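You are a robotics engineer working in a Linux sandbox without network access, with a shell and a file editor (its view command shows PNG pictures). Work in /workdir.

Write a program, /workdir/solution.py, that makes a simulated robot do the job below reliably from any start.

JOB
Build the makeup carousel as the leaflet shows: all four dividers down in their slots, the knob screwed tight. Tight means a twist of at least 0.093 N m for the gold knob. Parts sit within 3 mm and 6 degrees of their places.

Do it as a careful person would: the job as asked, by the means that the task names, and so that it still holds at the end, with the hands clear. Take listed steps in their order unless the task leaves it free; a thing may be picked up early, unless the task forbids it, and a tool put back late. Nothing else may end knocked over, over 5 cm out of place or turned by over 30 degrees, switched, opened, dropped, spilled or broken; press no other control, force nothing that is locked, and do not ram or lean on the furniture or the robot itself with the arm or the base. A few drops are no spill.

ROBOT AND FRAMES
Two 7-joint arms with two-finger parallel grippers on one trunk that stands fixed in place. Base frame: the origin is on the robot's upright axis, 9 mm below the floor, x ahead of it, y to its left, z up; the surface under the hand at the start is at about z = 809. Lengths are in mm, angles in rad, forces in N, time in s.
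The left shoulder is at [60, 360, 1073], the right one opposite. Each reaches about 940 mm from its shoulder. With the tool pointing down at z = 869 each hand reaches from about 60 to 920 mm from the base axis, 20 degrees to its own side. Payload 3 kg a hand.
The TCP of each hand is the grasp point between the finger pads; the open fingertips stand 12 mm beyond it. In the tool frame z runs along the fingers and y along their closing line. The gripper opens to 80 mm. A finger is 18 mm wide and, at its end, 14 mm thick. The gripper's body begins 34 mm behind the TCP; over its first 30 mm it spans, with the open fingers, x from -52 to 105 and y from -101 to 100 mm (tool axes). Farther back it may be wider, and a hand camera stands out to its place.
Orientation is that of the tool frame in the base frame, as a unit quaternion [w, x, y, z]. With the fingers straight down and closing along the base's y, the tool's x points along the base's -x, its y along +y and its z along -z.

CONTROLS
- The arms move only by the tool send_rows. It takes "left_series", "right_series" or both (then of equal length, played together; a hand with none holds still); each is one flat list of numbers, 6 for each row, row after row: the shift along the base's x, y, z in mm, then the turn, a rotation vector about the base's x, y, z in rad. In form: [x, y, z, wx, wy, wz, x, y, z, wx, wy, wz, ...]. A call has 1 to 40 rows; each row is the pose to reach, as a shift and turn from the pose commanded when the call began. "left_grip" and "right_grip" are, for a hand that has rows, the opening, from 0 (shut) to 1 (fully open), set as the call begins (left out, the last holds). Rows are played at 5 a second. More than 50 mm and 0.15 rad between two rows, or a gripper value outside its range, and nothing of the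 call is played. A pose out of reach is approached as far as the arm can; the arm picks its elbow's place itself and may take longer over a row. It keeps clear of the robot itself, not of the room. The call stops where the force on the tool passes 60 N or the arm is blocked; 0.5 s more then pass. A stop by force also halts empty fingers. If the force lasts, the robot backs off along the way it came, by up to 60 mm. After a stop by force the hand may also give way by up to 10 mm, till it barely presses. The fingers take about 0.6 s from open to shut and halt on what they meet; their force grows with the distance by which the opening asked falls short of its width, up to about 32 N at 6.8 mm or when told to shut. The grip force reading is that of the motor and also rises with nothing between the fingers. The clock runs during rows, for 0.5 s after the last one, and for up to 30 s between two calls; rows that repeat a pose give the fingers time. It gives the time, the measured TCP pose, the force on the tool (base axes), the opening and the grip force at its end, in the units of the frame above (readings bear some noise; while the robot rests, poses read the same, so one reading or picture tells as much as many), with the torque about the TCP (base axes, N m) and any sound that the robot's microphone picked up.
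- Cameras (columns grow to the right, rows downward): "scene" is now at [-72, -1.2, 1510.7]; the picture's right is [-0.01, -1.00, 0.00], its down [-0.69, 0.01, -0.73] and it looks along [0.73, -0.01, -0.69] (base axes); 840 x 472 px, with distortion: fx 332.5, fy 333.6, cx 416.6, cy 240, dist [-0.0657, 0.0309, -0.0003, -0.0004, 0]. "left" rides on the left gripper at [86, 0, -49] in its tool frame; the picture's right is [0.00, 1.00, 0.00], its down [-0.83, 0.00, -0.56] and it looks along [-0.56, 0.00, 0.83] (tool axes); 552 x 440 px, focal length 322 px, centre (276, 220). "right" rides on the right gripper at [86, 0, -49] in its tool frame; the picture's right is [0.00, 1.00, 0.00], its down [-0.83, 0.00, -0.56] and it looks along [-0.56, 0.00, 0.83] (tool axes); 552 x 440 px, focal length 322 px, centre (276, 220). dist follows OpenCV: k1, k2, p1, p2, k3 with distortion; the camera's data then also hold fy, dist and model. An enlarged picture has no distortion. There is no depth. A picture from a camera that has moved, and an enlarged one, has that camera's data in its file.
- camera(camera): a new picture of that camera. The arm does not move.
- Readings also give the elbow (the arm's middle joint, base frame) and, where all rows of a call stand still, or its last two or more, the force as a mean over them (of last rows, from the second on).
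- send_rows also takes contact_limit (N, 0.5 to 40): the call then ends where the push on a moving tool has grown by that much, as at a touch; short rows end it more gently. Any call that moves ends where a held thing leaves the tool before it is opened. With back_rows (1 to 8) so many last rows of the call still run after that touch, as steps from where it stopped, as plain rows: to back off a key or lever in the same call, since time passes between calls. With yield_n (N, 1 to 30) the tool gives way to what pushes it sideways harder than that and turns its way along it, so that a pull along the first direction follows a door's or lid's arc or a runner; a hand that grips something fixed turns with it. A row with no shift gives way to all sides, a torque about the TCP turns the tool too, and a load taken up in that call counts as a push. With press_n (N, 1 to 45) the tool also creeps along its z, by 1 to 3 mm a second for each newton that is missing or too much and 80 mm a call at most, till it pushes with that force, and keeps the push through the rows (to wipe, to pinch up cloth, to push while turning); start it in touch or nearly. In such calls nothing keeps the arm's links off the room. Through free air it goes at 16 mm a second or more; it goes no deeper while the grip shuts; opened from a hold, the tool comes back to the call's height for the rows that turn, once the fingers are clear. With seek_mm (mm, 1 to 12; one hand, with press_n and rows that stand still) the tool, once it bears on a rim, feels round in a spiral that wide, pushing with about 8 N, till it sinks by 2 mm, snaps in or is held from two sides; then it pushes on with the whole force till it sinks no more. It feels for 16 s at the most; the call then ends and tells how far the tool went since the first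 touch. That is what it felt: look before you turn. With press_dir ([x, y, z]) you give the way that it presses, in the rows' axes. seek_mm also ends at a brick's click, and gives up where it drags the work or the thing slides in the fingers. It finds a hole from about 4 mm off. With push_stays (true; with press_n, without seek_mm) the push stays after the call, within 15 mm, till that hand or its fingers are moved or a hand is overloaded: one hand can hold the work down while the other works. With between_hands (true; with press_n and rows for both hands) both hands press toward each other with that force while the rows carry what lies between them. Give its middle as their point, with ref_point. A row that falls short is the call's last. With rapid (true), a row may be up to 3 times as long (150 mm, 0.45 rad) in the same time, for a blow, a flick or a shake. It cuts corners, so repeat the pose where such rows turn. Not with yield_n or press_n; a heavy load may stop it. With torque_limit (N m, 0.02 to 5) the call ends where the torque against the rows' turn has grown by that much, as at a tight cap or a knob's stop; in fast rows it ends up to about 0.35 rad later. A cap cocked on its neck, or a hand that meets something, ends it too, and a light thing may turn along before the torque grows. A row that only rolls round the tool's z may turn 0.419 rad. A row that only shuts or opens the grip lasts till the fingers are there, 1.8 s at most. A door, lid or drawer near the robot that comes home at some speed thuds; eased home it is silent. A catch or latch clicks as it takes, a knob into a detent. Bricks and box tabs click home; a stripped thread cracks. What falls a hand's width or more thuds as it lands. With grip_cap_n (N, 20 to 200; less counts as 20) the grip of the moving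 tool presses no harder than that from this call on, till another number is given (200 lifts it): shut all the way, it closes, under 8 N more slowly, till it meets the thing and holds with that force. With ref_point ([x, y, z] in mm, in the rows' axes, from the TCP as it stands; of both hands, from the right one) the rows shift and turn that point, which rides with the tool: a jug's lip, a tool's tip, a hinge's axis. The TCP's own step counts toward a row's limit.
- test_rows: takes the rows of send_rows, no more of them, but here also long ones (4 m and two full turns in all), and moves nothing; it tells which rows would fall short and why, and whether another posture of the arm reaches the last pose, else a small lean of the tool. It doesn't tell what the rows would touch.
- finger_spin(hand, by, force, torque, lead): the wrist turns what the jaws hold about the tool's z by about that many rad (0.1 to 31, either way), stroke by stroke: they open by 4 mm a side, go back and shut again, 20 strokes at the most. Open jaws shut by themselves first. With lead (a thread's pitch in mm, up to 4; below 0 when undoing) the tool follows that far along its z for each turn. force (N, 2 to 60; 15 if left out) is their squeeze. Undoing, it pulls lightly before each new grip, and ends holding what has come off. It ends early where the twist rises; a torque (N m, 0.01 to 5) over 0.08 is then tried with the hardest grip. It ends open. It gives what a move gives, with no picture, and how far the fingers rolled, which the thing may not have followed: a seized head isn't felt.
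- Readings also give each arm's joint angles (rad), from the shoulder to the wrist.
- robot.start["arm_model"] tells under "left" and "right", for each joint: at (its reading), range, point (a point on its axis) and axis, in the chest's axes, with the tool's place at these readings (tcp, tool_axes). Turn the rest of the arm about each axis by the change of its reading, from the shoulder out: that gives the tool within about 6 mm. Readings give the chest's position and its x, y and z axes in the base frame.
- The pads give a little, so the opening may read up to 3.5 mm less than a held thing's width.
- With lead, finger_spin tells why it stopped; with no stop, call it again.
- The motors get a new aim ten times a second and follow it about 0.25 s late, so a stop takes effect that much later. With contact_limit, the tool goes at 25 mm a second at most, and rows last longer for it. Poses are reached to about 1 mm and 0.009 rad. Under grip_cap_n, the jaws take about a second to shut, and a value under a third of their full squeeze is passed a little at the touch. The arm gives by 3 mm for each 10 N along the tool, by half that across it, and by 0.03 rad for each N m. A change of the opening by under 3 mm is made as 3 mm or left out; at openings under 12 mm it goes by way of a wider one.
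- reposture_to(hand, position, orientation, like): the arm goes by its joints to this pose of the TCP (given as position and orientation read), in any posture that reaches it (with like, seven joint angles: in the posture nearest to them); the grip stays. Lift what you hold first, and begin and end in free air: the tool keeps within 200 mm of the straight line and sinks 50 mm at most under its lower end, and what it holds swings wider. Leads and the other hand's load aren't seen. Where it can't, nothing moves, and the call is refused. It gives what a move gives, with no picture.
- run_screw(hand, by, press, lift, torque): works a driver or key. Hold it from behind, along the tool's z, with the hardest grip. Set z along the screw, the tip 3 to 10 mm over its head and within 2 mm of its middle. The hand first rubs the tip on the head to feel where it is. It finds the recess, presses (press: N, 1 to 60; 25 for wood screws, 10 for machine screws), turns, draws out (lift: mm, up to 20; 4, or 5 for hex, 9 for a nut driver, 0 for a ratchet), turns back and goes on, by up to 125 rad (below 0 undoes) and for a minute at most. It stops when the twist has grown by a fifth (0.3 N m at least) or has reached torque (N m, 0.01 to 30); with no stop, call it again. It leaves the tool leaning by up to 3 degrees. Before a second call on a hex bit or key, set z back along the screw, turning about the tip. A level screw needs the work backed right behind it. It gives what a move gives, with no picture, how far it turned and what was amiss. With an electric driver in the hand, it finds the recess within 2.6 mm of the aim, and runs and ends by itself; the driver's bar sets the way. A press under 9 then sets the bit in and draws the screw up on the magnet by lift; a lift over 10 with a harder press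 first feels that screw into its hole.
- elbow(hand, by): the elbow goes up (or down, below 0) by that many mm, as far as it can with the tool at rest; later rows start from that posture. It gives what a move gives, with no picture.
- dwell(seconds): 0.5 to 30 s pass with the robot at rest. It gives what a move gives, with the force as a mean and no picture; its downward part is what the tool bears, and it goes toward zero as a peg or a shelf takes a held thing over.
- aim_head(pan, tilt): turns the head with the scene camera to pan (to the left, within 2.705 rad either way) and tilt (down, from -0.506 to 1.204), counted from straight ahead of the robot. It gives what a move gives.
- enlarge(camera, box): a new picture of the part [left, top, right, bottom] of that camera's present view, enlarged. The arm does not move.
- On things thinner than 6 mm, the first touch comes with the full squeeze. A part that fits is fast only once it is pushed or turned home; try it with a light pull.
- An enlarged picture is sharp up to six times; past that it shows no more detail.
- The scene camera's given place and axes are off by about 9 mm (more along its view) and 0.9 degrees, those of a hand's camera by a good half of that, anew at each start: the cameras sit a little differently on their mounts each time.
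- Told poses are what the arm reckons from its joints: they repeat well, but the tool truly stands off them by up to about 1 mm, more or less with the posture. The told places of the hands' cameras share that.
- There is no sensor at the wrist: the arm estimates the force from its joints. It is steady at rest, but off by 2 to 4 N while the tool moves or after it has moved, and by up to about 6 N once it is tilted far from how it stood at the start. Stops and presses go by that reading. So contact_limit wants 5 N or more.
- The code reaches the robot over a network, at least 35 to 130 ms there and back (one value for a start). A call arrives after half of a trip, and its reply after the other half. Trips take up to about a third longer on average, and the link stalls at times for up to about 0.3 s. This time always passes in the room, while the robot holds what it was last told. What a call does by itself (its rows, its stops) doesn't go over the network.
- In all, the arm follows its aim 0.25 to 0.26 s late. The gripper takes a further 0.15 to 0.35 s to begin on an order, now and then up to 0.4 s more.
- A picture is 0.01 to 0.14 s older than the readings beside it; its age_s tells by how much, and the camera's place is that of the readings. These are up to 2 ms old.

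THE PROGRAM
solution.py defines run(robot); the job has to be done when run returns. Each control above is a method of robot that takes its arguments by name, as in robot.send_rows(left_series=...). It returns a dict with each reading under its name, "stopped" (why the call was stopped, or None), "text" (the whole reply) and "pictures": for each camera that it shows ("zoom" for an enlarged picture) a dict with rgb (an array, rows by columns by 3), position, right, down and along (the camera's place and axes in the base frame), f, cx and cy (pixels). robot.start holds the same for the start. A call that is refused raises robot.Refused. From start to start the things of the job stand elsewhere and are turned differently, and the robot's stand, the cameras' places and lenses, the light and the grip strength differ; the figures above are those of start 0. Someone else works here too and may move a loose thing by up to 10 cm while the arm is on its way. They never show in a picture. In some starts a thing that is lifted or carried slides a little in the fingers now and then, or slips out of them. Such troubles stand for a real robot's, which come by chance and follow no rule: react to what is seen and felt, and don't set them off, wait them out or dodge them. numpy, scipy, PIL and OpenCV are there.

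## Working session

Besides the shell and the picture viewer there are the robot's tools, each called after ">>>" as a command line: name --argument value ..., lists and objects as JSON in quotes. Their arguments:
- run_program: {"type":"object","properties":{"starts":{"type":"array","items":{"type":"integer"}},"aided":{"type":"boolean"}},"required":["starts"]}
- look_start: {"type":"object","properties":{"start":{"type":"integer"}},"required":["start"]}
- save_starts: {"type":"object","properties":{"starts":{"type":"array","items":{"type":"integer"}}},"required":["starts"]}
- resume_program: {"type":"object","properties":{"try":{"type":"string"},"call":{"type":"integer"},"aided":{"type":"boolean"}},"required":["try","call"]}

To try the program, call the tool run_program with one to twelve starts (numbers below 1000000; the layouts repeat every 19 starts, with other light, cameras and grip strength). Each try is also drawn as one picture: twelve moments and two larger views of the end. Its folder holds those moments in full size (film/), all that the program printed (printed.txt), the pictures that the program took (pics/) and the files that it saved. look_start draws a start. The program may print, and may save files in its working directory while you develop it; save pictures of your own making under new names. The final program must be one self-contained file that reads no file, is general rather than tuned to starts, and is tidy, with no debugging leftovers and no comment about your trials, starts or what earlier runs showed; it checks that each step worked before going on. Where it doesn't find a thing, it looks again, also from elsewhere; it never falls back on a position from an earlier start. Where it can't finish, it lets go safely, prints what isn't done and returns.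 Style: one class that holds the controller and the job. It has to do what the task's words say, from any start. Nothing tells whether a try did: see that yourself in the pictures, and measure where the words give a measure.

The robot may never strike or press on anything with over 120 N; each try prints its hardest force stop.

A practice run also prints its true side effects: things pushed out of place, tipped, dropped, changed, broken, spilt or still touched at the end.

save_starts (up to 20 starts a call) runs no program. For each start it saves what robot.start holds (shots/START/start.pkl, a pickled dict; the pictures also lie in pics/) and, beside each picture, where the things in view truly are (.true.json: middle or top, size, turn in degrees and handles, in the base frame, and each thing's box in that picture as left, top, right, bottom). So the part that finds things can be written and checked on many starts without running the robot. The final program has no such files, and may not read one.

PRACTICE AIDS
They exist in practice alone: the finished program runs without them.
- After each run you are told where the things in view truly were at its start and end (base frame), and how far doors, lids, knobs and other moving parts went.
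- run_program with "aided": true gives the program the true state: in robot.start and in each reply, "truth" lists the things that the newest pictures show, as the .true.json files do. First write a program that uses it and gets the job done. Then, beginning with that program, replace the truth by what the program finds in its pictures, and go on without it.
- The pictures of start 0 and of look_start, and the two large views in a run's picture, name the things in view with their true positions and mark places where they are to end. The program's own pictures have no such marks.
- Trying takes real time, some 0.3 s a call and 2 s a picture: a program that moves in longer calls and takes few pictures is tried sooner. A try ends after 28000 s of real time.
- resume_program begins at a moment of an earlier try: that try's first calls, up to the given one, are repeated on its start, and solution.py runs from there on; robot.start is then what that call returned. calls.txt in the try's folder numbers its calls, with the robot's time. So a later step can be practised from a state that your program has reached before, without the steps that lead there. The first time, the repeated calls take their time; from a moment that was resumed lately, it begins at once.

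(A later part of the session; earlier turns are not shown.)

```bash
cd /workdir; cat dev/p6_job.py; cat dev/tail.py
```

```text
    # ---------------------------------------------------------------- taking and letting go

    def shut_on(self, hand, part, width):
        self.set_opening(hand, 0)
        if not 0.8 * width - 1 < self.opening(hand) < 1.1 * width + 1.5:
            raise RuntimeError("the fingers did not close on it")

    def hold(self, hand, part):
        self.held, part.hand, part.width = part, hand, self.opening(hand)
        part.grip = np.linalg.inv(self.pose(hand)) @ part.pose

    def let_go(self):
        part, hand = self.held, self.held.hand
        self.held = part.hand = None
        self.set_opening(hand, part.width + 12)

    def on_rod(self, part):
        x, y, z = self.inward(self.foot.pose, part.pose[:3, 3])
        return np.hypot(x, y) < 4 and z < HEIGHT["foot"] * self.scale - 1.5

    def pick(self, part):
        """Takes a part where it lies; tells whether it can be fitted as it is held."""
        choice = self.choose(part)
        hand, hold = choice.hand, choice.symmetry @ choice.grasp.pose
        part.tried.append(part.pose @ hold)
        self.set_opening(hand, choice.opening)
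        self.travel(hand, self.backed_off(part.pose @ hold, 60))
        self.sight(hand, part)
        if not self.can_take(part, choice):
            raise RuntimeError("there is less room round it than it seemed")
        goal = part.pose @ hold
        self.move(hand, self.backed_off(goal, 45), self.backed_off(goal, 28), step=12)
        if self.feel(hand, goal) > 4:
            raise RuntimeError("something is in the fingers' way")
        self.shut_on(hand, part, choice.grasp.width)
        part.pose = part.pose @ choice.symmetry
        self.hold(hand, part)
        if not self.on_rod(part):
            self.move(hand, self.shift(z=28) @ goal, step=7)
        self.measure_grip(part)
        return choice.grasp.final

    def hand_over(self, part):
        """Passes a part to the other hand, which takes it ready to be fitted."""
        giver, hand, hold = part.hand, OTHER[part.hand], np.linalg.inv(part.grip)
        meetings = ((taker, self.meeting(part, taker)) for taker in self.takers(part.kind, hold, part.width))
        taker, pose = next((meeting for meeting in meetings if meeting[1] is not None), (None, None))
        if taker is None:
            raise RuntimeError("the other hand cannot take it as it is held")
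        self.set_opening(hand, taker.opening)
        self.travel(giver, pose @ hold)
        self.measure_grip(part)
        hold = taker.symmetry @ taker.grasp.pose
        self.travel(hand, part.pose @ hold @ self.shift(z=-150))
        self.move(hand, part.pose @ hold @ self.shift(z=-50), step=15)
        self.sight(hand, part)
        goal = part.pose @ hold
        part.grip = np.linalg.inv(self.pose(giver)) @ part.pose
        self.settle(hand, goal @ self.shift(z=-28))
        if self.feel(hand, goal) > 3:
            raise RuntimeError("the hands are in each other's way")
        self.shut_on(hand, part, taker.grasp.width)
        part.pose = part.pose @ taker.symmetry
        self.hold(hand, part)
        self.set_opening(giver, self.opening(giver) + 10)
        self.move(giver, self.pose(giver) @ self.shift(z=-130), step=10)
        self.park(giver)
        self.measure_grip(part)

    def put_down(self, part):
        goal = self.free_place(part) @ np.linalg.inv(part.grip)
        self.travel(part.hand, self.shift(z=20) @ goal)
        self.feel(part.hand, self.shift(z=-3) @ goal, force=7, step=2.5)
        self.let_go()

    def withdraw(self):
        """Frees both hands and takes them to where they wait."""
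        busy = self.held.hand if self.held else None
        for hand in SIDE:
            if hand != busy and self.apart(self.pose(hand), self.lookout(hand))[0] > 10:
                self.set_opening(hand, self.opening(hand) + 5)
                meeting = self.apart(self.pose(hand), self.pose(OTHER[hand]))[0] < 140
                pose = self.pose(hand)
                self.follow({hand: [pose @ self.shift(z=-90) if meeting else self.backed_off(pose, 30)]}, 10)
        for hand in SIDE:
            if hand != busy:
                self.park(hand)
        if busy:
            self.put_down(self.held)
            self.withdraw()

    # ---------------------------------------------------------------- fitting

    def line_up(self, part, outward=0.0):
        """Brings the held part right over its seat; gives the seat."""
        hand, kind, hold = part.hand, part.kind, np.linalg.inv(part.grip)
        over, points = self.shift(-outward, 0, self.entry(kind)), self.obstacles(hand)
        lowest = np.eye(4) if kind == "divider" else over @ self.shift(z=-20)
        options = [(self.seat_strain(hand, kind, seat, hold), seat) for seat in self.seats(kind)]
        options = [(strain + 0.1 * self.apart(seat, part.pose)[1], seat) for strain, seat in options
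                   if strain < 1 and self.clearance(hand, seat @ lowest @ hold, part.width + 12, points) > 0.5]
        seats = [seat for _, seat in sorted(options, key=lambda option: option[0])]
        seat = next((seat for seat in seats if self.in_reach(hand, [seat @ over @ hold, seat @ lowest @ hold])), None)
        if seat is None:
            raise RuntimeError(f"the {hand} hand cannot fit it as it is held")
        goal = self.shift(z=8) @ seat @ over @ hold
        away = (part.pose - seat)[:3, 3]
        if np.linalg.norm(away[:2]) > 170:
            low_way = self.route(hand, self.shift(*150 * self.unit(away[:2]), (part.pose - seat @ over)[2, 3]) @ goal)
            if low_way and self.strain(hand, low_way[-1]) < 1:
                self.move(hand, *low_way)
        self.travel(hand, goal)
        for _ in range(3):
            self.measure_grip(part)
            self.find_stack()
            seat = min(self.seats(kind), key=lambda pose: self.apart(pose, part.pose)[1])
            goal = seat @ over @ np.linalg.inv(part.grip)
            if self.apart(goal, self.pose(hand))[0] < 20:
                self.settle(hand, goal)
                return seat
            self.travel(hand, self.shift(z=8) @ goal)
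        raise RuntimeError("the carousel does not stay where it is")

    def thread(self, ring):
        """Slips a ring down the rod as far as the hand can follow it."""
        if not self.on_rod(ring):
            self.line_up(ring)
        hand, start, points = ring.hand, self.pose(ring.hand), self.obstacles(ring.hand)
        way = np.arange(0, ring.pose[2, 3] - self.seats(ring.kind)[0][2, 3] + 1, 1.5)
        free = itertools.takewhile(lambda depth: self.gap(self.shift(z=-depth) @ start, ring.width + 12, points) > 0.5, way)
        self.feel(hand, self.shift(z=-max(free, default=0)) @ start, force=11)
        if self.inward(self.foot.pose, ring.pose[:3, 3])[2] > (SEAT["knob"] - 8) * self.scale:
            self.move(hand, self.shift(z=15) @ start, step=8)
            raise RuntimeError("it did not go onto the rod")
        self.let_go()
        self.move(hand, start, step=12)

    def slot_in(self, divider):
        """Sets a divider into the hub's slot, then down into both, and brings the next slot round."""
        hand = divider.hand
        seat = self.line_up(divider, outward=2.0)
        hold = np.linalg.inv(divider.grip)
        for outward, height, step in ((2.0, 32, 3), (0, 28, 1.5), (0, -2, 3)):
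            if self.feel(hand, seat @ self.shift(-outward, 0, height * self.scale) @ hold, step=step) > 5:
                self.move(hand, seat @ self.shift(z=self.entry("divider") + 10) @ hold, step=8)
                raise RuntimeError("it did not go into its slots")
        divider.fitted = True
        slots, axis = self.seats("divider"), self.shift(*self.tray.pose[:3, 3])
        divider.fitted = False
        handy = self.slack_yaw(hand, seat[:3, 3])
        angles = [self.wrap(handy - self.yaw(slot)) for slot in slots]

        def turned(angle):
            return axis @ self.turn(z=angle) @ np.linalg.inv(axis)

        points, raised = self.obstacles(hand, *self.parts[2:7]), seat @ self.shift(z=1) @ hold
        for angle in sorted(angles, key=abs):
            arc = [turned(part) @ raised for part in np.linspace(0, angle, 2 + int(abs(angle) / 0.07))]
            if abs(angle) < 0.4:
                break
            if all(self.strain(hand, pose) < 0.9 and self.clearance(hand, pose, 16, points) > 0.5 for pose in arc):
                self.settle(hand, raised)
                self.play({hand: arc})
                self.turn_tray_to(turned(angle) @ self.tray.pose)
                break
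        self.let_go()

    def centre_on(self, hand, knob):
        """Brings the open fingers round the knob on the rod; tells how far the knob is from its seat."""
        pictures = self.look_all(self.middle("knob", knob.pose), 36)
        guesses = self.search("knob", [knob.pose], (6, 6, 8), pictures, 1.0, count=2, cover=self.others(knob))
        if not self.confirm(knob, guesses, pictures, (2, 2, 2, 0, 0, 0), least=0.5, first=2.5):
            knob.seen = False
            raise RuntimeError("it is not on the rod")
        grasp = next(grasp for grasp in self.grasps("knob") if grasp.final)
        self.settle(hand, self.shift(*(knob.pose @ grasp.pose)[:3, 3]) @ self.tool(self.unfold(hand, self.pose(hand))[5]))
        return knob.pose[2, 3] - self.seats("knob")[0][2, 3]

    def steady(self, hand):
        """Presses on a divider with shut fingers, so that the foot does not turn with the knob."""
        knob_hand = self.pose(OTHER[hand])
        swept = [self.hand_skin(knob_hand @ self.turn(z=angle), 40) for angle in self.around(16)]
        points = np.vstack([self.obstacles(hand, *self.parts[3:7]), *swept])
        poses = []
        for divider in self.parts[3:7]:
            inward = self.unit((self.tray.pose - divider.pose)[:3, 3] * (1, 1, 0))
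            spot = self.outward(divider.pose, (0, 0, 44 * self.scale)) - 9 * inward
            poses += [self.shift(*spot) @ self.tool(np.arctan2(inward[1], inward[0]) + skew, 0.95) @ self.shift(-8.7, 0, -12.4)
                      for skew in (0, -0.4, 0.4)]
        outside = self.slack_yaw(hand, self.foot.pose[:3, 3])
        for pose in sorted(poses, key=lambda pose: abs(self.unfold(hand, pose)[5] - outside)):
            way = [self.shift(z=8) @ pose @ self.shift(z=-back) for back in (130, 60, 0)]
            if (all(self.strain(hand, goal) < 1 and self.clearance(hand, goal, 0, points) > 2 for goal in [*way, pose])
                    and self.in_reach(hand, way)):
                self.set_opening(hand, 0)
                self.travel(hand, way[0])
                self.move(hand, way[2], step=12)
                self.feel(hand, self.shift(z=-3) @ pose, force=6, step=1.5)
                self.call("send_rows", **{hand + "_series": [0.0] * 30}, press_n=10, press_dir=[0, 0, -1], push_stays=True)
                return

    def screw(self, knob):
        """Spins the knob down the thread, then tightens it while the other hand holds the carousel."""
        hand = knob.hand
        if not self.on_rod(knob):
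            self.line_up(knob)
            start = self.pose(hand)
            self.feel(hand, self.shift(z=-14) @ start, force=6, step=1.5)
            if not self.on_rod(knob):
                self.move(hand, self.shift(z=10) @ start, step=8)
                raise RuntimeError("it did not go onto the rod")
        self.held = knob.hand = None
        for _ in range(8):
            stopped = self.call("finger_spin", hand=hand, by=12, force=15, torque=0.06, lead=PITCH)
            left = self.centre_on(hand, knob)
            if stopped:
                break
        if left > TOLERANCE:
            self.call("finger_spin", hand=hand, by=-6, lead=-PITCH)
            raise RuntimeError("it does not run down the thread")
        self.steady(OTHER[hand])
        for _ in range(3):
            self.centre_on(hand, knob)
            stopped = self.call("finger_spin", hand=hand, by=3, force=30, torque=TORQUE, lead=PITCH)
            self.tight = "torque asked for" in (stopped or "")
            if self.tight:
                return
        raise RuntimeError("it does not come tight")

    # ---------------------------------------------------------------- the job

    def inspect(self, part, pictures):
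        """Whether a part sits in its place in the carousel."""
        kind = part.kind
        seats = self.seats(kind)[:4 if kind == "divider" else 1]
        freedom = (1, 1, 3, 0.03, 0.03, 0.03)
        guesses = self.search(kind, [seat @ self.shift(z=self.entry(kind) / 2) for seat in seats],
                              (0, 0, self.entry(kind) / 2), pictures, 1.0, count=2)
        if not self.confirm(part, seats + guesses, pictures, freedom, first=2.5):
            return False
        part.seen = True
        distance = min(self.apart(part.pose, seat)[0] for seat in seats)
        return distance < TOLERANCE and part.pose[2, 2] > np.cos(0.08) and (kind != "knob" or self.tight)

    def add(self, part):
        """Fits one part, starting afresh after each mishap."""
        fit = {"divider": self.slot_in, "knob": self.screw}.get(part.kind, self.thread)
        for _ in range(ATTEMPTS):
            try:
                self.withdraw()
                if part.tried and self.inspect(part, self.find_stack()):
                    part.fitted = True
                    return
                pictures = self.take_stock()
                if not part.seen:
                    self.hunt(part, pictures)
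                if not self.pick(part):
                    self.hand_over(part)
                fit(part)
            except (RuntimeError, self.robot.Refused) as mishap:
                print(f"{part.kind}: {mishap}")
        raise RuntimeError(f"the {part.kind} could not be fitted")

    def build(self):
        try:
            self.survey()
            for part in self.parts[1:]:
                self.add(part)
            print("The carousel is built and its knob is tight.")
        except (RuntimeError, self.robot.Refused) as mishap:
            missing = ", ".join(part.kind for part in self.parts if not part.fitted)
            print(f"Stopped: {mishap}. Not done: {missing}.")
            self.withdraw()


def run(robot):
    CarouselBuilder(robot).build()


import time as _time, traceback as _tb
_N={'carousel foot':'foot','steel bearing':'bearing','large carousel tray':'large tray','gold spacer':'spacer','small carousel tray':'small tray','pink lipstick plate':'plate','pink divider':'divider','gold knob':'knob'}
class Dev(CarouselBuilder):
    LOG=[]
    def note(s,*a): s.LOG.append('%d/%d %.0fs '%(s.robot.n,s.robot.npic,s.state['clock'])+' '.join(str(np.round(x,2).tolist()) if isinstance(x,(float,np.ndarray,np.floating)) else str(x) for x in a))
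    def err(s,part):
        T=[t for t in s.robot.last_truth or [] if _N.get(t['name'])==part.kind]
        if not T: return ''
        m=s.middle(part.kind,part.pose); t=min(T,key=lambda t:np.linalg.norm(m-t['centre']))
        return 'err %s tilt %.0f/%s'%((m-t['centre']).round(1).tolist(),np.degrees(np.arccos(min(1,part.pose[2,2]))),t['tilt'])
    def best_fit(s,*a,**k):
        r=super().best_fit(*a,**k); s.last=r[0]; return r
    def confirm(s,part,g,pics,*a,**k):
        import sys; r=super().confirm(part,g,pics,*a,**k); who=sys._getframe(1).f_code.co_name
        if who!='take_stock' or not r or s.last<0.68: s.note('  confirm',who,part.kind,r,float(s.last),len(pics),s.err(part) if r else '')
        return r
    def feel(s,hand,goal,**k):
        r=super().feel(hand,goal,**k); s.note('  feel short',r,s.state[hand+'_force'],'STOP' if s.state['stopped'] else ''); return r
    def choose(s,part):
        t=_time.time(); c=super().choose(part); u=s.unfold(c.hand,part.pose@c.symmetry@c.grasp.pose)
        s.note('choose',part.kind,c.hand,'final',c.grasp.final,'cost',c.cost,'open',c.opening,u,'cpu',_time.time()-t); return c
    def measure_grip(s,part):
        g=part.grip; super().measure_grip(part); m=s.middle(part.kind,part.grip)
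        s.note('  grip',m,'d',m-s.middle(part.kind,g),np.degrees(s.rotvec(part.grip@np.linalg.inv(g))),s.opening(part.hand))
    def call(s,control,**k):
        r=super().call(control,**k)
        if control!='send_rows' or (r and 'contact_limit' not in k): s.note('  ',control,r)
        return r
    def centre_on(s,h,k):
        r=super().centre_on(h,k); s.note('  left',r); return r
    def inspect(s,part,p):
        r=super().inspect(part,p); S=s.seats(part.kind); q=min(S,key=lambda q:s.apart(q,part.pose)[0]); s.note('inspect',part.kind,r,s.inward(q,part.pose[:3,3])); return r
    def gauge(s,*a,**k):
        super().gauge(*a,**k); s.note('gauge',s.scale*100,s.foot.pose[:3,3],s.err(s.foot))
    def take_stock(s):
        t=_time.time(); r=super().take_stock(); s.snap(); return r
    def snap(s):
        d={k:v for k,v in vars(s).items() if k not in('robot','shapes','state')}; s.robot.states[s.robot.n]=_pickle.dumps(d)
_print=print
def run(robot):
    global print
    r=Rec(robot); r.states={}; b=Dev(r); b.LOG=[]; t=_time.process_time()
    def print(*a): _print('%d'%r.n,*a); b.note('####',*a)
    try: b.build()
    except Exception: _print(_tb.format_exc()[-900:])
    finally:
        r.save(); open('log.txt','w').write('\n'.join(b.LOG)+'\n'); _pickle.dump(r.states,open('states.pkl','wb')); _print('cpu',round(_time.process_time()-t),'pics',r.npic)
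```

```bash
cd /workdir; wc runs/014_start1/log.txt; head -c 9000 runs/014_start1/log.txt
```

```text
 117 1410 8484 runs/014_start1/log.txt
16/11 10s gauge 99.68 [725.74, 9.27, 812.75] err [-0.3, -1.7, 0.3] tilt 0/0
23/14 34s    reposture_to None
29/16 49s    reposture_to None
29/16 49s gauge 99.63 [726.07, 9.71, 812.94] err [0.1, -1.3, 0.4] tilt 0/0
33/19 49s choose bearing right final True cost 0.09 open 62.03 [648.47, -138.43, 828.5, -0.6, -0.39, 2.15] cpu 14.04
36/20 75s   confirm sight bearing True 0.97 1 err [0.3, 0.2, 0.2] tilt 1/0
38/20 80s   feel short 0.69 [0.2, -1.9, 2.6] 
41/21 83s   confirm measure_grip bearing True 0.93 1 err [-0.3, 0.8, -4.3] tilt 3/1
41/21 83s   grip [-9.04, 0.13, 12.97] d [-3.25, 0.09, 2.96] [-0.06, -2.27, -0.04] 42.5
43/21 83s ####    !! 43 ['heard: thud']
43/21 85s #### bearing: it slipped out of the fingers
49/24 92s   confirm find_stack foot True 0.67 3 err [-0.1, -1.5, 0.4] tilt 0/0
49/24 92s   confirm inspect bearing False 0.26 3 
49/24 92s inspect bearing False [-83.43, -144.59, 127.42]
53/27 92s choose bearing right final True cost 0.14 open 62.03 [648.01, -136.76, 828.5, -0.33, -0.64, 2.67] cpu 2.99
56/28 104s   confirm sight bearing True 0.96 1 err [-0.2, 0.0, 0.3] tilt 0/0
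58/28 109s   feel short 0.86 [-1.1, -2.0, 1.0] 
61/29 112s   confirm measure_grip bearing True 0.96 1 err [0.6, -0.1, 0.6] tilt 4/0
61/29 112s   grip [-4.92, 0.05, 9.61] d [0.02, -0.16, -0.55] [0.05, 3.83, 0.01] 43.3
64/30 116s   confirm measure_grip bearing True 0.92 1 err [-1.4, -0.0, -4.0] tilt 15/4
64/30 116s   grip [-8.74, 0.16, 11.73] d [-3.82, 0.11, 2.12] [-0.07, -15.77, -0.03] 43.3
67/33 116s   confirm find_stack foot True 0.79 3 err [-0.1, -1.6, 0.4] tilt 0/0
71/33 127s   feel short 0.91 [1.5, -2.2, 3.1] 
79/36 140s   confirm find_stack foot True 0.75 3 err [-0.5, -2.1, 0.4] tilt 0/0
79/36 140s   confirm inspect bearing True 0.82 3 err [-0.3, -1.4, -0.5] tilt 0/0
79/36 140s inspect bearing True [0.25, -0.25, 0.63]
83/39 140s choose large tray left final True cost 0.08 open 42.7 [708.83, 183.82, 866.42, 0.54, -0.48, -2.3] cpu 1.46
86/40 149s   confirm sight large tray True 0.94 1 err [-0.1, -1.2, -1.1] tilt 0/0
88/40 154s   feel short 0.66 [-1.4, 0.6, 1.2] 
91/41 158s   confirm measure_grip large tray True 0.91 1 err [0.2, -1.1, -1.4] tilt 0/0
91/41 158s   grip [-17.66, 0.07, 24.51] d [-0.41, 0.05, 0.34] [0.1, -0.03, 0.12] 24.2
95/42 165s   confirm measure_grip large tray True 0.86 1 err [0.1, -0.6, -1.3] tilt 0/0
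95/42 165s   grip [-17.69, 0.1, 24.64] d [-0.04, 0.03, 0.13] [0.04, -0.09, 0.05] 24.2
98/45 165s   confirm find_stack foot True 0.77 3 err [0.7, -1.4, 0.4] tilt 0/0
100/45 176s   feel short 0.55 [-0.8, 0.6, -0.4] 
108/48 188s   confirm find_stack foot False 0.45 3 
111/51 188s   confirm find_stack foot True 0.55 3 err [-0.4, -2.0, 0.4] tilt 0/0
111/51 188s   confirm inspect large tray True 0.87 3 err [-0.5, -1.3, -0.7] tilt 0/0
111/51 188s inspect large tray True [-0.03, -0.13, 0.42]
115/54 188s choose divider left final True cost 0.03 open 18.6 [635.91, 354.02, 853.59, -0.3, -0.02, -1.52] cpu 1.32
118/55 198s   confirm sight divider True 0.98 1 err [-0.1, -4.3, -5.0] tilt 0/0
120/55 202s   feel short 0.9 [-1.2, -0.7, -0.1] 
123/56 205s   confirm measure_grip divider True 0.97 1 err [-0.3, 12.9, -11.5] tilt 25/0
123/56 205s   grip [9.72, -0.01, 23.99] d [19.03, -0.1, 0.89] [0.05, 25.63, 0.02] 2.7
127/57 212s   confirm measure_grip divider True 0.83 1 err [-0.1, 0.9, 0.5] tilt 34/47
127/57 212s   grip [-13.05, -0.1, 11.38] d [-22.77, -0.1, -12.6] [0.26, -34.21, -0.11] 2.7
130/60 212s   confirm find_stack large tray False 0.54 3 
133/63 212s   confirm find_stack large tray True 0.85 3 err [-0.4, -0.9, -0.7] tilt 0/0
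135/64 222s   confirm measure_grip divider True 0.94 1 err [0.6, 0.2, 0.5] tilt 1/12
135/64 222s   grip [-12.52, -0.05, 11.93] d [0.54, 0.06, 0.55] [-0.0, 0.18, -0.03] 2.7
138/67 222s   confirm find_stack large tray True 0.84 3 err [0.0, -0.8, -0.7] tilt 0/0
140/67 230s   feel short 0.34 [-1.1, 0.7, -0.8] 
141/67 231s   feel short 1.3 [-0.2, 2.6, -0.4] 
142/67 234s   feel short 6.29 [-1.8, -0.3, 1.1] STOP
143/67 236s #### divider: it did not go into its slots
145/67 244s   feel short 9.34 [-1.6, 0.1, 0.6] STOP
152/70 252s   confirm find_stack large tray True 0.87 3 err [0.3, -1.8, -0.7] tilt 0/0
152/70 252s   confirm inspect divider False 0.14 3 
152/70 252s inspect divider False [-75.09, 104.2, -20.43]
155/73 252s   confirm take_stock divider True 0.68 3 err [-5.3, -0.7, 6.1] tilt 0/0
156/73 252s choose divider left final True cost 0.02 open 18.6 [661.36, 154.69, 860.11, -0.15, -0.25, -0.52] cpu 0.94
159/74 264s   confirm sight divider True 0.93 1 err [0.4, -1.6, -0.3] tilt 1/0
161/74 268s   feel short 0.69 [-0.3, -0.5, -0.8] 
164/75 271s   confirm measure_grip divider True 0.97 1 err [2.9, -2.6, -9.3] tilt 26/0
164/75 271s   grip [-9.93, 0.06, 32.94] d [-1.2, -0.4, 10.33] [0.52, 25.95, 0.06] 2.0
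167/76 274s   confirm measure_grip divider True 0.96 1 err [7.2, -3.7, 0.6] tilt 25/26
167/76 274s   grip [-15.61, 0.25, 27.52] d [-5.68, 0.18, -5.42] [-0.21, -25.22, -0.07] 2.0
170/79 274s   confirm find_stack large tray True 0.64 3 err [-0.5, -0.8, -0.7] tilt 0/0
174/79 284s   feel short 0.89 [-0.7, 0.9, 1.2] 
175/79 286s   feel short 0.36 [0.1, 0.4, 1.3] 
176/79 288s   feel short 21.08 [-1.2, 0.1, 1.1] STOP
177/79 290s #### divider: it did not go into its slots
179/79 297s   feel short 0.78 [-0.2, 0.4, 0.3] 
184/79 306s    reposture_to None
187/82 306s   confirm find_stack large tray True 0.86 3 err [-0.4, -2.1, -0.7] tilt 0/0
187/82 306s   confirm inspect divider False 0.15 3 
187/82 306s inspect divider False [-74.02, 105.99, -29.06]
190/85 306s   confirm take_stock divider False 0.09 3 
191/85 306s choose divider left final False cost 0.69 open 59.84 [646.01, 135.12, 825.02, -0.01, 0.01, -0.54] cpu 11.45
194/86 335s   confirm sight divider True 0.97 1 err [0.0, -1.4, -0.5] tilt 90/90
196/86 339s   feel short 0.85 [-0.4, 0.1, -0.1] 
199/87 343s   confirm measure_grip divider True 0.93 1 err [1.2, -1.8, -1.7] tilt 90/89
199/87 343s   grip [-12.88, -0.21, 12.09] d [-1.51, -0.06, 0.81] [0.22, -0.74, -0.05] 42.5
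220/88 349s   confirm measure_grip divider True 0.87 1 err [0.8, -2.3, -0.8] tilt 39/38
220/88 349s   grip [-12.72, -0.1, 12.0] d [0.16, 0.1, -0.09] [0.07, 0.6, -0.12] 42.5
223/89 357s   confirm sight divider True 0.85 1 err [-11.9, 8.3, -4.1] tilt 38/38
227/89 363s   feel short 14.57 [-1.6, 0.4, 1.0] STOP
227/89 363s #### divider: the hands are in each other's way
231/89 378s #### divider: it slipped out of the fingers
237/92 385s   confirm find_stack large tray True 0.85 3 err [-0.2, -2.0, -0.7] tilt 0/0
237/92 385s   confirm inspect divider False 0.16 3 
237/92 385s inspect divider False [-61.22, -94.6, -4.77]
241/95 385s choose divider left final False cost 0.69 open 73.79 [669.89, 130.57, 824.93, 0.0, 0.01, -0.58] cpu 13.84
244/96 414s   confirm sight divider True 0.98 1 err [-0.5, -0.5, -0.1] tilt 89/90
246/96 419s   feel short 1.1 [-0.9, 0.7, 0.1] 
249/97 422s   confirm measure_grip divider True 0.95 1 err [-0.9, -0.4, -0.5] tilt 89/90
249/97 422s   grip [0.87, 0.19, 11.13] d [0.11, -0.2, 0.07] [0.16, 1.0, 0.07] 56.2
406/98 440s   confirm measure_grip divider True 0.83 1 err [0.3, -1.1, -0.1] tilt 79/79
406/98 440s   grip [0.78, 0.19, 11.33] d [-0.09, -0.0, 0.2] [0.02, -0.05, 0.09] 56.2
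409/99 449s   confirm sight divider True 0.86 1 err [-0.9, -0.9, 0.6] tilt 79/79
412/99 454s   feel short 0.52 [-1.6, -1.0, 1.3] 
417/99 470s    reposture_to None
418/100 470s   confirm measure_grip divider True 0.94 1 err [-3.0, 3.4, -5.3] tilt 83/80
418/100 470s   grip [-6.28, -0.54, 29.53] d [-4.98, -0.56, 5.86] [0.61, 5.16, 0.27] 2.3
421/101 477s   confirm measure_grip divider True 0.92 1 err [2.5, 6.7, 0.2] tilt 0/5
421/101 477s   grip [-6.16, -0.59, 29.4] d [0.12, -0.05, -0.13] [0.04, -0.15, -0.01] 2.3
424/104 477s   confirm find_stack large tray True 0.83 3 err [-1.1, -0.6, -0.7] tilt 0/0
426/104 485s   feel short 0.9 [-1.5, -1.1, -0.3] 
427/104 486s   feel short 0.38 [-0.3, -1.2, 0.1] 
428/104 487s   feel short 25.85 [-0.4, -1.5, 2.0] STOP
429/104 489s #### divider: it did not go into its slots
429/104 489s #### divider: there is no room to put it down
429/104 489s #### divider: there is no room to put it down
429/104 489s #### divider: there is no room to put it down
429/104 489s #### divider: there is no room to put it down
429/104 489s #### divider: there is no room to put it down
429/104 489s #### Stopped: the divider could not be fitted. Not done: divider, divider, divider, divider, spacer, small tray, plate, knob.
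```

```bash
cd /workdir; cat dev/off.py dev/rec.py; ls runs/014_start1 runs/014_start1/pics | head -40; sed -n 118,146p runs/014_start1/calls.txt | cut -c1-220
```

```text
"""offline helpers: load a run's log with pictures"""
import pickle, glob, os, sys, numpy as np, cv2
from types import SimpleNamespace
from PIL import Image
def module(parts=None):
    parts = parts or sorted(glob.glob('/workdir/dev/p[0-9]*_*.py'))
    src = ''.join(open(p).read() for p in parts)
    open('/tmp/sol_off.py','w').write(src)
    import importlib.util
    spec = importlib.util.spec_from_file_location('sol_off','/tmp/sol_off.py'); m = importlib.util.module_from_spec(spec); spec.loader.exec_module(m); return m
def load(run):
    d = run if os.path.isdir(run) else '/workdir/runs/'+run
    log = pickle.load(open(d+'/log.pkl','rb'))
    files = sorted(glob.glob(d+'/pics/*.png'), key=lambda f:int(os.path.basename(f).split('_')[0]))
    first = [f for f in files if os.path.basename(f).startswith('000_')]; rest = [f for f in files if f not in first]
    for k,v in log[0][2]['pictures'].items():
        f=[f for f in first if k in os.path.basename(f)]
        if f: v['rgb'] = np.array(Image.open(f[0]).convert('RGB'))
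    i=0
    for name,kw,r in log[1:]:
        for k,v in r.get('pictures',{}).items():
            v['rgb'] = np.array(Image.open(rest[i]).convert('RGB')); v['file']=rest[i]; i+=1
    return log
def pictures(m, log, b=None):
    b = b or m.CarouselBuilder(SimpleNamespace(start=log[0][2]))
    ps = [b.picture(h, log[0][2]['pictures'][h]) for h in m.SIDE]
    for name,kw,r in log[1:]:
        if name in ('camera','enlarge'):
            v = list(r['pictures'].values())[0]; p=b.picture(kw['camera'], v); p.truth=r.get('truth'); p.file=v['file']; ps.append(p)
        elif name!='test_rows': b.state.update(r)
    return b, ps
def draw(b, pic, items, k=1, img=None):
    img = cv2.resize(pic.rgb, None, fx=k, fy=k, interpolation=cv2.INTER_CUBIC) if img is None else img
    for kind,pose,*c in items:
        pts,_,sk = b.appearance(kind,pose,pic,c[1] if len(c)>1 else None)
        for u,v in (b.project(pic,pts)+.5)*k-.5:
            if abs(u)<1e4 and abs(v)<1e4: cv2.circle(img,(int(u*16),int(v*16)),14,c[0] if c else (0,255,0),-1,cv2.LINE_AA,4)
    return img
def mont(imgs, cols, w, out='/tmp/m.png'):
    ims=[cv2.resize(i,(w,int(round(i.shape[0]*w/i.shape[1]))),interpolation=cv2.INTER_AREA) for i in imgs]
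    rows=[]
    for r in range(0,len(ims),cols):
        row=ims[r:r+cols]; h=max(i.shape[0] for i in row)
        row=[np.pad(i,((0,h-i.shape[0]),(0,0),(0,0))) for i in row]+[np.zeros((h,w,3),np.uint8)]*(cols-len(row))
        rows.append(np.hstack(row))
    Image.fromarray(np.vstack(rows)).save(out)
def label(img,t):
    img=np.ascontiguousarray(img); s=img.shape[1]/700; cv2.putText(img,t,(4,int(26*s)),0,0.9*s,(255,255,0),max(1,int(2*s))); return img
NAMES={'carousel foot':'foot','steel bearing':'bearing','large carousel tray':'large tray','gold spacer':'spacer','small carousel tray':'small tray','pink lipstick plate':'plate','pink divider':'divider','gold knob':'knob'}
DATA=(0,1,5,6,7,8,10,12,14,16,17)
def dataset(m,s):
    run=f'013_start{s}' if s else '012_start0'
    log=load(run); b=m.CarouselBuilder(SimpleNamespace(start=log[0][2]))
    b.camera_error,b.mount=pickle.load(open('/workdir/dev/cal.pkl','rb'))[run]
    b,ps=pictures(m,log,b); T=[]
    for t in log[0][2]['truth']:
        if t['name']=='carousel foot': sc=(t['size'][2]/163.6+t['size'][0]/115)/2
    for t in log[0][2]['truth']:
        if t['name'] in NAMES:
            k=NAMES[t['name']]; T.append((k,b.shift(*t['centre'])@b.turn(z=np.radians(t['yaw']))@b.turn(x=np.pi*(t['tilt']>150))@b.shift(z=-m.HEIGHT.get(k,44)*sc/2)))
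    B=[t for n,kw,r in log for t in (r.get('truth') or []) if 'work board' in t['name']][0]
    return b,ps,T,sc,B
def dataset2(m,s):
    b,ps,T,sc,B=dataset(m,s); b.board,b.scale,b.tint=pickle.load(open('/workdir/dev/board.pkl','rb'))[s]; return b,ps,T


import pickle as _pickle
class Rec:
    """dev only: records replies (without pixels) for offline replay"""
    def __init__(s, robot):
        s.r = robot; s.start = robot.start; s.Refused = robot.Refused; s.log = [('start', {}, s.strip(robot.start))]; s.truth = {}; s.n = 0; s.npic = 0
        s.last_truth = robot.start.get('truth')
    def strip(s, r):
        r = dict(r); r['pictures'] = {k: {a: b for a, b in v.items() if a != 'rgb'} for k, v in r.get('pictures', {}).items()}; return r
    def __getattr__(s, name):
        def f(**kw):
            r = getattr(s.r, name)(**kw); s.n += 1; s.npic += len(r.get('pictures', {}))
            s.log.append((name, kw, s.strip(r))); s.last_truth = r.get('truth', s.last_truth)
            odd = [l[:150] for l in r['text'].split('\n') if l.startswith(('heard', 'left hand', 'right hand'))]
            if odd and name != 'test_rows': print('   !!', s.n, odd)
            return r
        return f
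    def save(s): _pickle.dump(s.log, open('log.pkl', 'wb'))
runs/014_start1:
calls.txt
film
film.png
log.pkl
log.txt
pics
printed.txt
solution.py
states.pkl

runs/014_start1/pics:
000_left.json
000_left.png
000_right.json
000_right.png
000_scene.json
000_scene.png
002_left.json
002_left.png
003_right.json
003_right.png
005_left.json
005_left.png
006_right.json
006_right.png
009_left.json
009_left.png
010_right.json
010_right.png
012_left.json
012_left.png
013_right.json
013_right.png
015_zoom.json
015_zoom.png
016_zoom.json
016_zoom.png
017_zoom.json
017_zoom.png
118 197.6 s enlarge
119 199.5 s send_rows
120 201.9 s send_rows
121 203.0 s send_rows
122 204.6 s send_rows
123 204.7 s enlarge
124 205.0 s test_rows
125 207.8 s send_rows
126 211.6 s send_rows
127 211.7 s enlarge
128 212.0 s enlarge
129 212.0 s camera
130 212.1 s enlarge
131 212.5 s enlarge
132 212.6 s camera
133 212.7 s enlarge
134 221.9 s send_rows
135 222.0 s enlarge
136 222.3 s enlarge
137 222.3 s camera
138 222.4 s enlarge
139 227.3 s send_rows
140 229.5 s send_rows
141 230.9 s send_rows
142 233.9 s send_rows
143 236.3 s send_rows
144 242.1 s send_rows
145 244.4 s send_rows
146 245.3 s send_rows
```

```bash
cd /workdir; cat dev/p2_see.py
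```

```text
    # ---------------------------------------------------------------- pictures

    def picture(self, camera, data):
        told = self.shift(*data["position"])
        told[:3, :3] = Rotation.from_matrix(np.c_[data["right"], data["down"], data["along"]]).as_matrix()
        hands = {hand: (self.pose(hand), self.opening(hand)) for hand in SIDE}
        if camera in self.mount:
            hands[camera] = (told @ np.linalg.inv(self.mount[camera]), self.opening(camera))
        return SimpleNamespace(camera=camera, rgb=np.asarray(data["rgb"], np.uint8), f=data["f"], told=told,
                               centre=np.array([data["cx"], data["cy"]]), pose=told @ self.camera_error[camera],
                               hands=hands, cache={})

    def seen_from(self, camera, point):
        """A point in the present frame of a camera."""
        lens = self.robot.start["pictures"][camera]
        pose = self.picture(camera, lens).told if camera == "scene" else self.pose(camera) @ self.mount[camera]
        return self.inward(pose @ self.camera_error[camera], point)

    def look(self, camera, point, radius):
        """An enlarged picture of a ball round a point."""
        lens, local = self.robot.start["pictures"][camera], self.seen_from(camera, point)
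        depth = max(local[2], 30)
        flat = local[:2] / depth
        k1, k2 = lens.get("dist", (0, 0))[:2]
        centre = flat * (1 + k1 * (flat @ flat) + k2 * (flat @ flat) ** 2) * lens["f"] + (lens["cx"], lens["cy"])
        whole = np.array(lens["rgb"].shape[1::-1])
        half = whole * np.clip(lens["f"] * radius / depth * np.hypot(1, flat[1]) / whole[1], 1 / 12, 1 / 2)
        centre = np.clip(centre, half, whole - half)
        box = [int(round(edge)) for edge in (*(centre - half), *(centre + half))]
        if half[1] > 0.46 * whole[1] and camera != "scene":
            return self.picture(camera, self.robot.camera(camera=camera)["pictures"][camera])
        return self.picture(camera, self.robot.enlarge(camera=camera, box=box)["pictures"]["zoom"])

    def look_all(self, point, radius):
        """Pictures of a ball round a point from the head and from each hand that has it in view."""
        views = {hand: self.seen_from(hand, point) for hand in SIDE}
        hands = [hand for hand, (x, y, z) in views.items() if abs(x) < 0.85 * z and abs(y) < 0.68 * z]
        return [self.look(camera, point, radius) for camera in ["scene", *hands]]

    def painted_over(self, picture, outlines):
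        """A copy of a picture with the hull of each set of points in the board's colour."""
        rgb = picture.rgb.copy()
        for points in outlines:
            cv2.fillConvexPoly(rgb, cv2.convexHull(self.project(picture, points).clip(-9e3, 9e3).astype(np.int32)), SLATE)
        return SimpleNamespace(**{**vars(picture), "rgb": rgb, "cache": {}})

    def project(self, picture, points):
        local = self.inward(picture.pose, points)
        return local[..., :2] / np.maximum(local[..., 2:], 1) * picture.f + picture.centre - 0.5

    def normals(self, picture, points, tangents):
        along = self.unit(self.project(picture, points + 0.1 * tangents) - self.project(picture, points))
        return along[:, ::-1] * (1, -1)

    def pixel_size(self, picture, point):
        return max(self.inward(picture.pose, point)[2], 50) / picture.f

    @staticmethod
    def tones(picture, blur):
        """The picture, blurred, on a scale that makes edges in the shade count too."""
        return cv2.GaussianBlur(np.log(picture.rgb.astype(np.float32) + 30), (0, 0), blur)

    @staticmethod
    def hues(rgb):
        """How warm, how cold and how light pixels are."""
        red, green, blue = np.moveaxis(np.log(rgb.astype(np.float32) + 6), -1, 0)
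        return np.stack([red - green, blue - green, green], -1)

    def colour_match(self, picture, rgb, colour):
        """How well pixels go with one of the kit's colours, from 0 to 1, judged against the board's."""
        warm, cold, light = np.moveaxis(self.hues(rgb) - self.tint[picture.camera], -1, 0)
        margins = {"gold": (-cold - 0.3, warm), "pink": (warm - 0.13, warm + cold + 0.15),
                   "white": (0.15 - abs(warm), 0.22 - abs(cold + 0.27), light + 0.35),
                   "grey": (0.15 - abs(warm), 0.25 - abs(cold + 0.15), 0.5 - light),
                   "slate": (0.25 - abs(warm), 0.2 - abs(cold), 0.4 - abs(light))}[colour]
        return np.clip(0.5 + np.min(margins, 0) / 0.12, 0, 1).astype(np.float32)

    def evidence(self, picture, kind, point, step):
        """Maps of edges in eight directions, spread by about a step, and of the kind's colour, sharp and blurred."""
        shrink = 0.8 ** max(0, round(np.log(2 * self.pixel_size(picture, point) / step) / np.log(0.8)))
        key = shrink, COLOUR.get(kind, "grey")
        if key not in picture.cache:
            tones, rgb = (cv2.resize(image, None, fx=shrink, fy=shrink, interpolation=cv2.INTER_AREA)
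                          for image in (self.tones(picture, 0.8), cv2.blur(picture.rgb, (3, 3))))
            dx, dy = cv2.Sobel(tones, -1, 1, 0, scale=1 / 8), cv2.Sobel(tones, -1, 0, 1, scale=1 / 8)
            xx, xy, yy = (dx * dx).sum(2), (dx * dy).sum(2), (dy * dy).sum(2)
            power = xx + yy + 1e-9
            strength = np.sqrt(power / (power + 0.03 ** 2 + 8 * np.percentile(power, 40)))
            maps = []
            for angle in self.around(8):
                agreement = ((xx - yy) * float(np.cos(angle)) + 2 * xy * float(np.sin(angle))) / power
                response = strength * np.clip((agreement - 0.55) / 0.35, 0, 1)
                maps.append(0.3 * response + 0.7 * cv2.dilate(response, np.ones((3, 3), np.uint8)))
            colour = self.colour_match(picture, rgb, key[1])
            maps += [colour, cv2.GaussianBlur(colour, (0, 0), 8 * shrink / self.pixel_size(picture, point))]
            picture.cache[key] = np.pad(np.array(maps), ((0, 0), (1, 1), (1, 1)), constant_values=-1e-6)
        return picture.cache[key], shrink

    def sample(self, picture, kind, step, points, layers, offsets):
        """The evidence at the points when moved by each of the offsets; below 0 outside the picture."""
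        maps, shrink = self.evidence(picture, kind, points.mean(0), step)
        local = self.inward(picture.pose, points).T.astype(np.float32)
        x, y, z = local[:, None] + (offsets @ picture.pose[:3, :3]).T.astype(np.float32)[..., None]
        gain = float(picture.f * shrink) / np.maximum(z, 1)
        columns = np.clip(x * gain + float(picture.centre[0] * shrink + 1), 0, maps.shape[2] - 1).astype(np.int32)
        rows = np.clip(y * gain + float(picture.centre[1] * shrink + 1), 0, maps.shape[1] - 1).astype(np.int32)
        return maps.take((np.array(layers, np.int32) * maps.shape[1] + rows) * maps.shape[2] + columns)

    def scores(self, kind, pose, offsets, pictures, step, cover=None):
        """How well the pictures bear out a thing at a pose moved by each of the offsets, from 0 to 1."""
        found, seen = np.zeros((2, 2, len(offsets)))
        expected = np.zeros((2, 1))
        for picture in pictures:
            points, tangents, skin = self.appearance(kind, pose, picture, cover)
            if not len(points):
                continue
            normals = self.normals(picture, points, tangents)
            layers = np.r_[np.rint(np.arctan2(normals[:, 1], normals[:, 0]) * 8 / PI) % 8, np.full(len(skin), 8)]
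            values = self.sample(picture, kind, step, np.vstack([points, skin]), layers, offsets)
            for i, some in enumerate((values[:, :len(points)], values[:, len(points):])):
                found[i] += some.sum(1)
                seen[i] += (some >= 0).sum(1)
                expected[i] += some.shape[1] / len(pictures)
        edges, colour = found / np.maximum(seen, np.maximum(0.6 * expected, [[12], [2]]))
        return edges * (0.25 + 0.75 * np.minimum(colour / 0.85, 1)) if kind in COLOUR else edges

    def score(self, kind, pose, pictures, cover=()):
        return self.scores(kind, pose, np.zeros((1, 3)), pictures, 1.0, cover)[0]

    def most_coloured(self, kind, point, offsets, pictures, step, most):
        """Those of the offsets that take a point deepest into patches of the kind's colour."""
        values = np.hstack([self.sample(picture, kind, step, point[None], [9], offsets) for picture in pictures])
        depth = values.sum(1) / np.maximum((values >= 0).sum(1), 1)
        return offsets[np.argsort(-depth)[:min(most, (depth > max(0.2, 0.5 * depth.max())).sum())]]

    def search(self, kind, poses, spread, pictures, step, count=1, cover=None, axes=None, most=None):
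        """The best distinct poses within a spread, along the axes of the board or a pose, of the given ones.

        With most, only that many places in each tile of the spread are tried, chosen by their colour.
        """
        axes = (self.board.pose if axes is None else axes)[:3, :3]
        ranges = [np.arange(-(reach // step), reach // step + 1) * step for reach in spread]
        pieces = [np.array_split(values, 1 + len(values) // 40) for values in ranges]
        hits = []
        for tile in itertools.product(*pieces):
            places = self.grid(*tile) @ axes.T
            centre = places.mean(0)
            for pose in poses:
                pose, offsets = self.shift(*centre) @ pose, places - centre
                if most:
                    offsets = self.most_coloured(kind, self.middle(kind, pose), offsets, pictures, step, most)
                if len(offsets):
                    scores = self.scores(kind, pose, offsets, pictures, step, cover)
                    hits.append((scores.max(), self.shift(*offsets[scores.argmax()]) @ pose))
        best = []
        for _, pose in sorted(hits, key=lambda hit: -hit[0]):
            if len(best) < count and all(np.any(np.greater(self.apart(pose, kept), (3 * step, 0.4))) for kept in best):
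                best.append(pose)
        return best

    def edge_errors(self, picture, tones, points, tangents, reach):
        """For each point: the way across its edge, how far that way the picture has the edge, and a weight."""
        pixels, normals = self.project(picture, points), self.normals(picture, points, tangents)
        steps = np.linspace(-reach, reach, 17)
        across = pixels[:, None] + normals[:, None] * steps[:, None]
        sideways = normals[:, None, ::-1] * (-1, 1) * max(1.0, reach / 6)
        strips = sum(cv2.remap(tones, (across + k * sideways).astype(np.float32), None, cv2.INTER_CUBIC,
                               borderMode=cv2.BORDER_REPLICATE) for k in (-1, 0, 1)) / 3
        slope = np.linalg.norm(strips[:, 2:] - strips[:, :-2], axis=2)
        before, here, after = slope[:, :-2], slope[:, 1:-1], slope[:, 2:]
        merit = here / (here + 0.12) * ((here > before) & (here >= after)) * np.exp(-2 * (steps[2:-2] / reach) ** 2)
        best = np.arange(len(points)), merit.argmax(1)
        fine = (after - before)[best] / (2 * (2 * here - before - after)[best] + 1e-6)
        errors = steps[2:-2][best[1]] + np.clip(fine, -0.5, 0.5) * reach / 8
        local = self.inward(picture.pose, points)
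        depth = np.maximum(local[:, 2], 1)
        ways = np.c_[normals, -(normals * local[:, :2]).sum(1) / depth] @ picture.pose[:3, :3].T
        inside = ((pixels > 2) & (pixels < np.array(tones.shape[1::-1]) - 3)).all(1)
        return ways, errors * depth / picture.f, merit[best] * inside

    def fit(self, kind, pose, pictures, freedom, cover=(), frame=None, first=4.0, sizing=0.0):
        """Draws a pose onto the edges in the pictures.

        freedom holds the likely errors along and about the axes of frame (the base's axes at the
        thing if left out), first the widest search for an edge; sizing frees the kit's scale too.
        """
        frame = self.shift(*pose[:3, 3]) if frame is None else frame
        start, start_scale = np.linalg.inv(frame) @ pose, self.scale
        freedom, change = np.r_[freedom, sizing], np.zeros(7)
        for reach in [reach for reach in (16, 8, 4, 2.5, 1.5, 0.9) if reach <= first]:
            grain = [self.pixel_size(picture, pose[:3, 3]) for picture in pictures]
            tones = [self.tones(picture, max(0.7, reach / size / 9)) for picture, size in zip(pictures, grain)]
            for _ in range(2):
                rows = [np.zeros((0, 9))]
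                pivot = self.outward(frame, (change * freedom)[:3])
                for picture, image, size in zip(pictures, tones, grain):
                    points, tangents, _ = self.appearance(kind, pose, picture, cover)
                    if len(points):
                        ways, errors, weights = self.edge_errors(picture, image, points, tangents, max(3, reach / size))
                        weights /= 0.3 ** 2 + size ** 2 + (0.002 * size * picture.f) ** 2
                        rows.append(np.c_[ways @ frame[:3, :3], np.cross(points - pivot, ways) @ frame[:3, :3],
                                          (ways * (points - pose[:3, 3])).sum(1), errors, weights])
                rows = np.vstack(rows)
                slopes, errors, step = rows[:, :7] * freedom, rows[:, 7], np.zeros(7)
                for width in (reach, reach / 2, reach / 4, reach / 4):
                    weighted = slopes.T * rows[:, 8] / (1 + ((errors - slopes @ step) / width) ** 2)
                    step = np.linalg.solve(weighted @ slopes + np.eye(7), weighted @ errors - change)
                change += step
                moved = change * freedom
                pose = frame @ self.shift(*moved[:3]) @ self.turn(*moved[3:6]) @ start
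                self.scale = start_scale * (1 + moved[6])
        return pose

    def best_fit(self, kind, guesses, pictures, freedom, cover=(), **how):
        """The score and pose of the guess that fits best."""
        poses = [self.fit(kind, guess, pictures, freedom, cover, **how) for guess in guesses]
        hits = [(self.score(kind, pose, pictures, cover), pose) for pose in poses]
        return max(hits, key=lambda hit: hit[0], default=(0.0, None))

    def fit_ribs(self, pose, pictures, cover):
        """Turns a pose of the large tray about its axis till the ribs of its slots fit."""
        poses = [pose @ self.turn(z=angle) for angle in np.linspace(-PI / 4, PI / 4, 120, endpoint=False)]
        scores = [self.scores("ribs", turned, np.zeros((1, 3)), pictures, 0.5, cover)[0] for turned in poses]
        pose = poses[np.argmax(np.roll(scores, 1) + 2 * np.array(scores) + np.roll(scores, -1))]
        return self.fit("ribs", pose, pictures, (0, 0, 0, 0, 0, 0.01), cover, pose, first=0.9)

    # ---------------------------------------------------------------- calibration

    def gaze_point(self):
        """Where the head looks, at about the height of a counter."""
        lens = self.robot.start["pictures"]["scene"]
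        eye, along = np.array(lens["position"]), np.array(lens["along"])
        return eye + along * (810 - eye[2]) / along[2]

    def lookout(self, hand, x=380, y=410, z=1120, yaw=0.8, lean=0.3):
        """A pose high over the counter's front, looking inward; the default is where a hand waits."""
        return self.shift(x, SIDE[hand] * y + self.gaze_point()[1] / 2, z) @ self.tool(-SIDE[hand] * yaw, lean)

    def calibration_pictures(self):
        pictures = [self.picture(hand, self.robot.start["pictures"][hand]) for hand in SIDE]
        for view in ((520, 190, 1130, 0.3, 0.25), (580, 300, 1210, 0.6, 0.15), (500, 350, 1090, 0.9, 0.4),
                     (410, 300, 1110, 0.3, 0.25)):
            self.follow({hand: [self.lookout(hand, *view)] for hand in SIDE})
            pictures += [self.picture(hand, self.robot.camera(camera=hand)["pictures"][hand]) for hand in SIDE]
        self.follow({hand: [self.lookout(hand)] for hand in SIDE})
        return pictures + [self.look("scene", self.gaze_point() + (100, y, 30), 190) for y in (-200, 200)]

    def matched_rays(self, pictures):
        """Pairs of pictures, and rays in their cameras' frames, that show the same spot."""
        sift = cv2.SIFT_create(1200, contrastThreshold=0.015, enable_precise_upscale=True)
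        features = []
        for picture in pictures:
            grey = cv2.cvtColor(picture.rgb, cv2.COLOR_RGB2GRAY)
            spots, looks = sift.detectAndCompute(grey if picture.camera == "scene" else grey[:320], None)
            flat = (np.array([spot.pt for spot in spots]) + 0.5 - picture.centre) / picture.f
            features.append((self.unit(np.c_[flat, np.ones(len(flat))]), looks))
        pairs, rays = [], []
        for a, b in itertools.combinations(range(len(pictures)), 2):
            for match, second in cv2.BFMatcher().knnMatch(features[a][1], features[b][1], k=2):
                if match.distance < 0.7 * second.distance and not pictures[a].camera == pictures[b].camera == "scene":
                    pairs.append((a, b))
                    rays.append((features[a][0][match.queryIdx], features[b][0][match.trainIdx]))
        return np.array(pairs), np.array(rays)

    def place_camera(self, hand, pictures):
        """Shifts a hand's camera to where it sees the open fingers as they are."""
        seat = self.mount[hand] @ self.camera_error[hand]
        views = [SimpleNamespace(**{**vars(picture), "pose": seat}) for picture in pictures if picture.camera == hand]
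        guesses = self.search("fingers", [np.eye(4)], (22, 16, 28), views, 1.3, axes=np.eye(4))
        _, fingers = self.best_fit("fingers", guesses, views, (5, 5, 5, 0, 0, 0), None, first=2.5)
        self.camera_error[hand] = np.linalg.inv(fingers @ self.mount[hand]) @ seat

    def calibrate(self, pictures):
        """Finds how the three cameras sit on their mounts."""
        for hand in SIDE:
            mount = np.mean([np.linalg.inv(p.hands[hand][0]) @ p.told for p in pictures if p.camera == hand], 0)
            self.mount[hand] = self.shift(*mount[:3, 3]) @ self.turn(*self.rotvec(mount))
            self.place_camera(hand, pictures)
        pairs, rays = self.matched_rays(pictures)
        placed = dict(self.camera_error)

        def misses(values, kept):
            for hand, angles in zip(SIDE, values[:6].reshape(2, 3) * 0.01):
                about_fingers = np.linalg.inv(self.mount[hand]) @ self.turn(*angles) @ self.mount[hand]
                self.camera_error[hand] = about_fingers @ placed[hand]
            self.camera_error["scene"] = self.shift(*values[6:9] * 10) @ self.turn(*values[9:] * 0.015)
            poses = np.array([p.told @ self.camera_error[p.camera] for p in pictures])[pairs[kept]]
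            a, b = np.einsum("nkij,nkj->kni", poses[..., :3, :3], rays[kept])
            baseline = poses[:, 0, :3, 3] - poses[:, 1, :3, 3]
            planes = np.cross(baseline, a), np.cross(baseline, b)
            return np.r_[1000 * (planes[0] * b).sum(1) / np.linalg.norm(np.hstack(planes), axis=1), values]

        values, everything = np.zeros(12), np.ones(len(pairs), bool)
        for limit in (50, 8, 2.5):
            kept = abs(misses(values, everything)[:-12]) < limit
            values = least_squares(misses, values, args=(kept,), loss="soft_l1", f_scale=limit / 8).x
        misses(values, everything)
        for hand in SIDE:
            self.place_camera(hand, pictures)
        for picture in pictures:
            picture.pose = picture.told @ self.camera_error[picture.camera]
```

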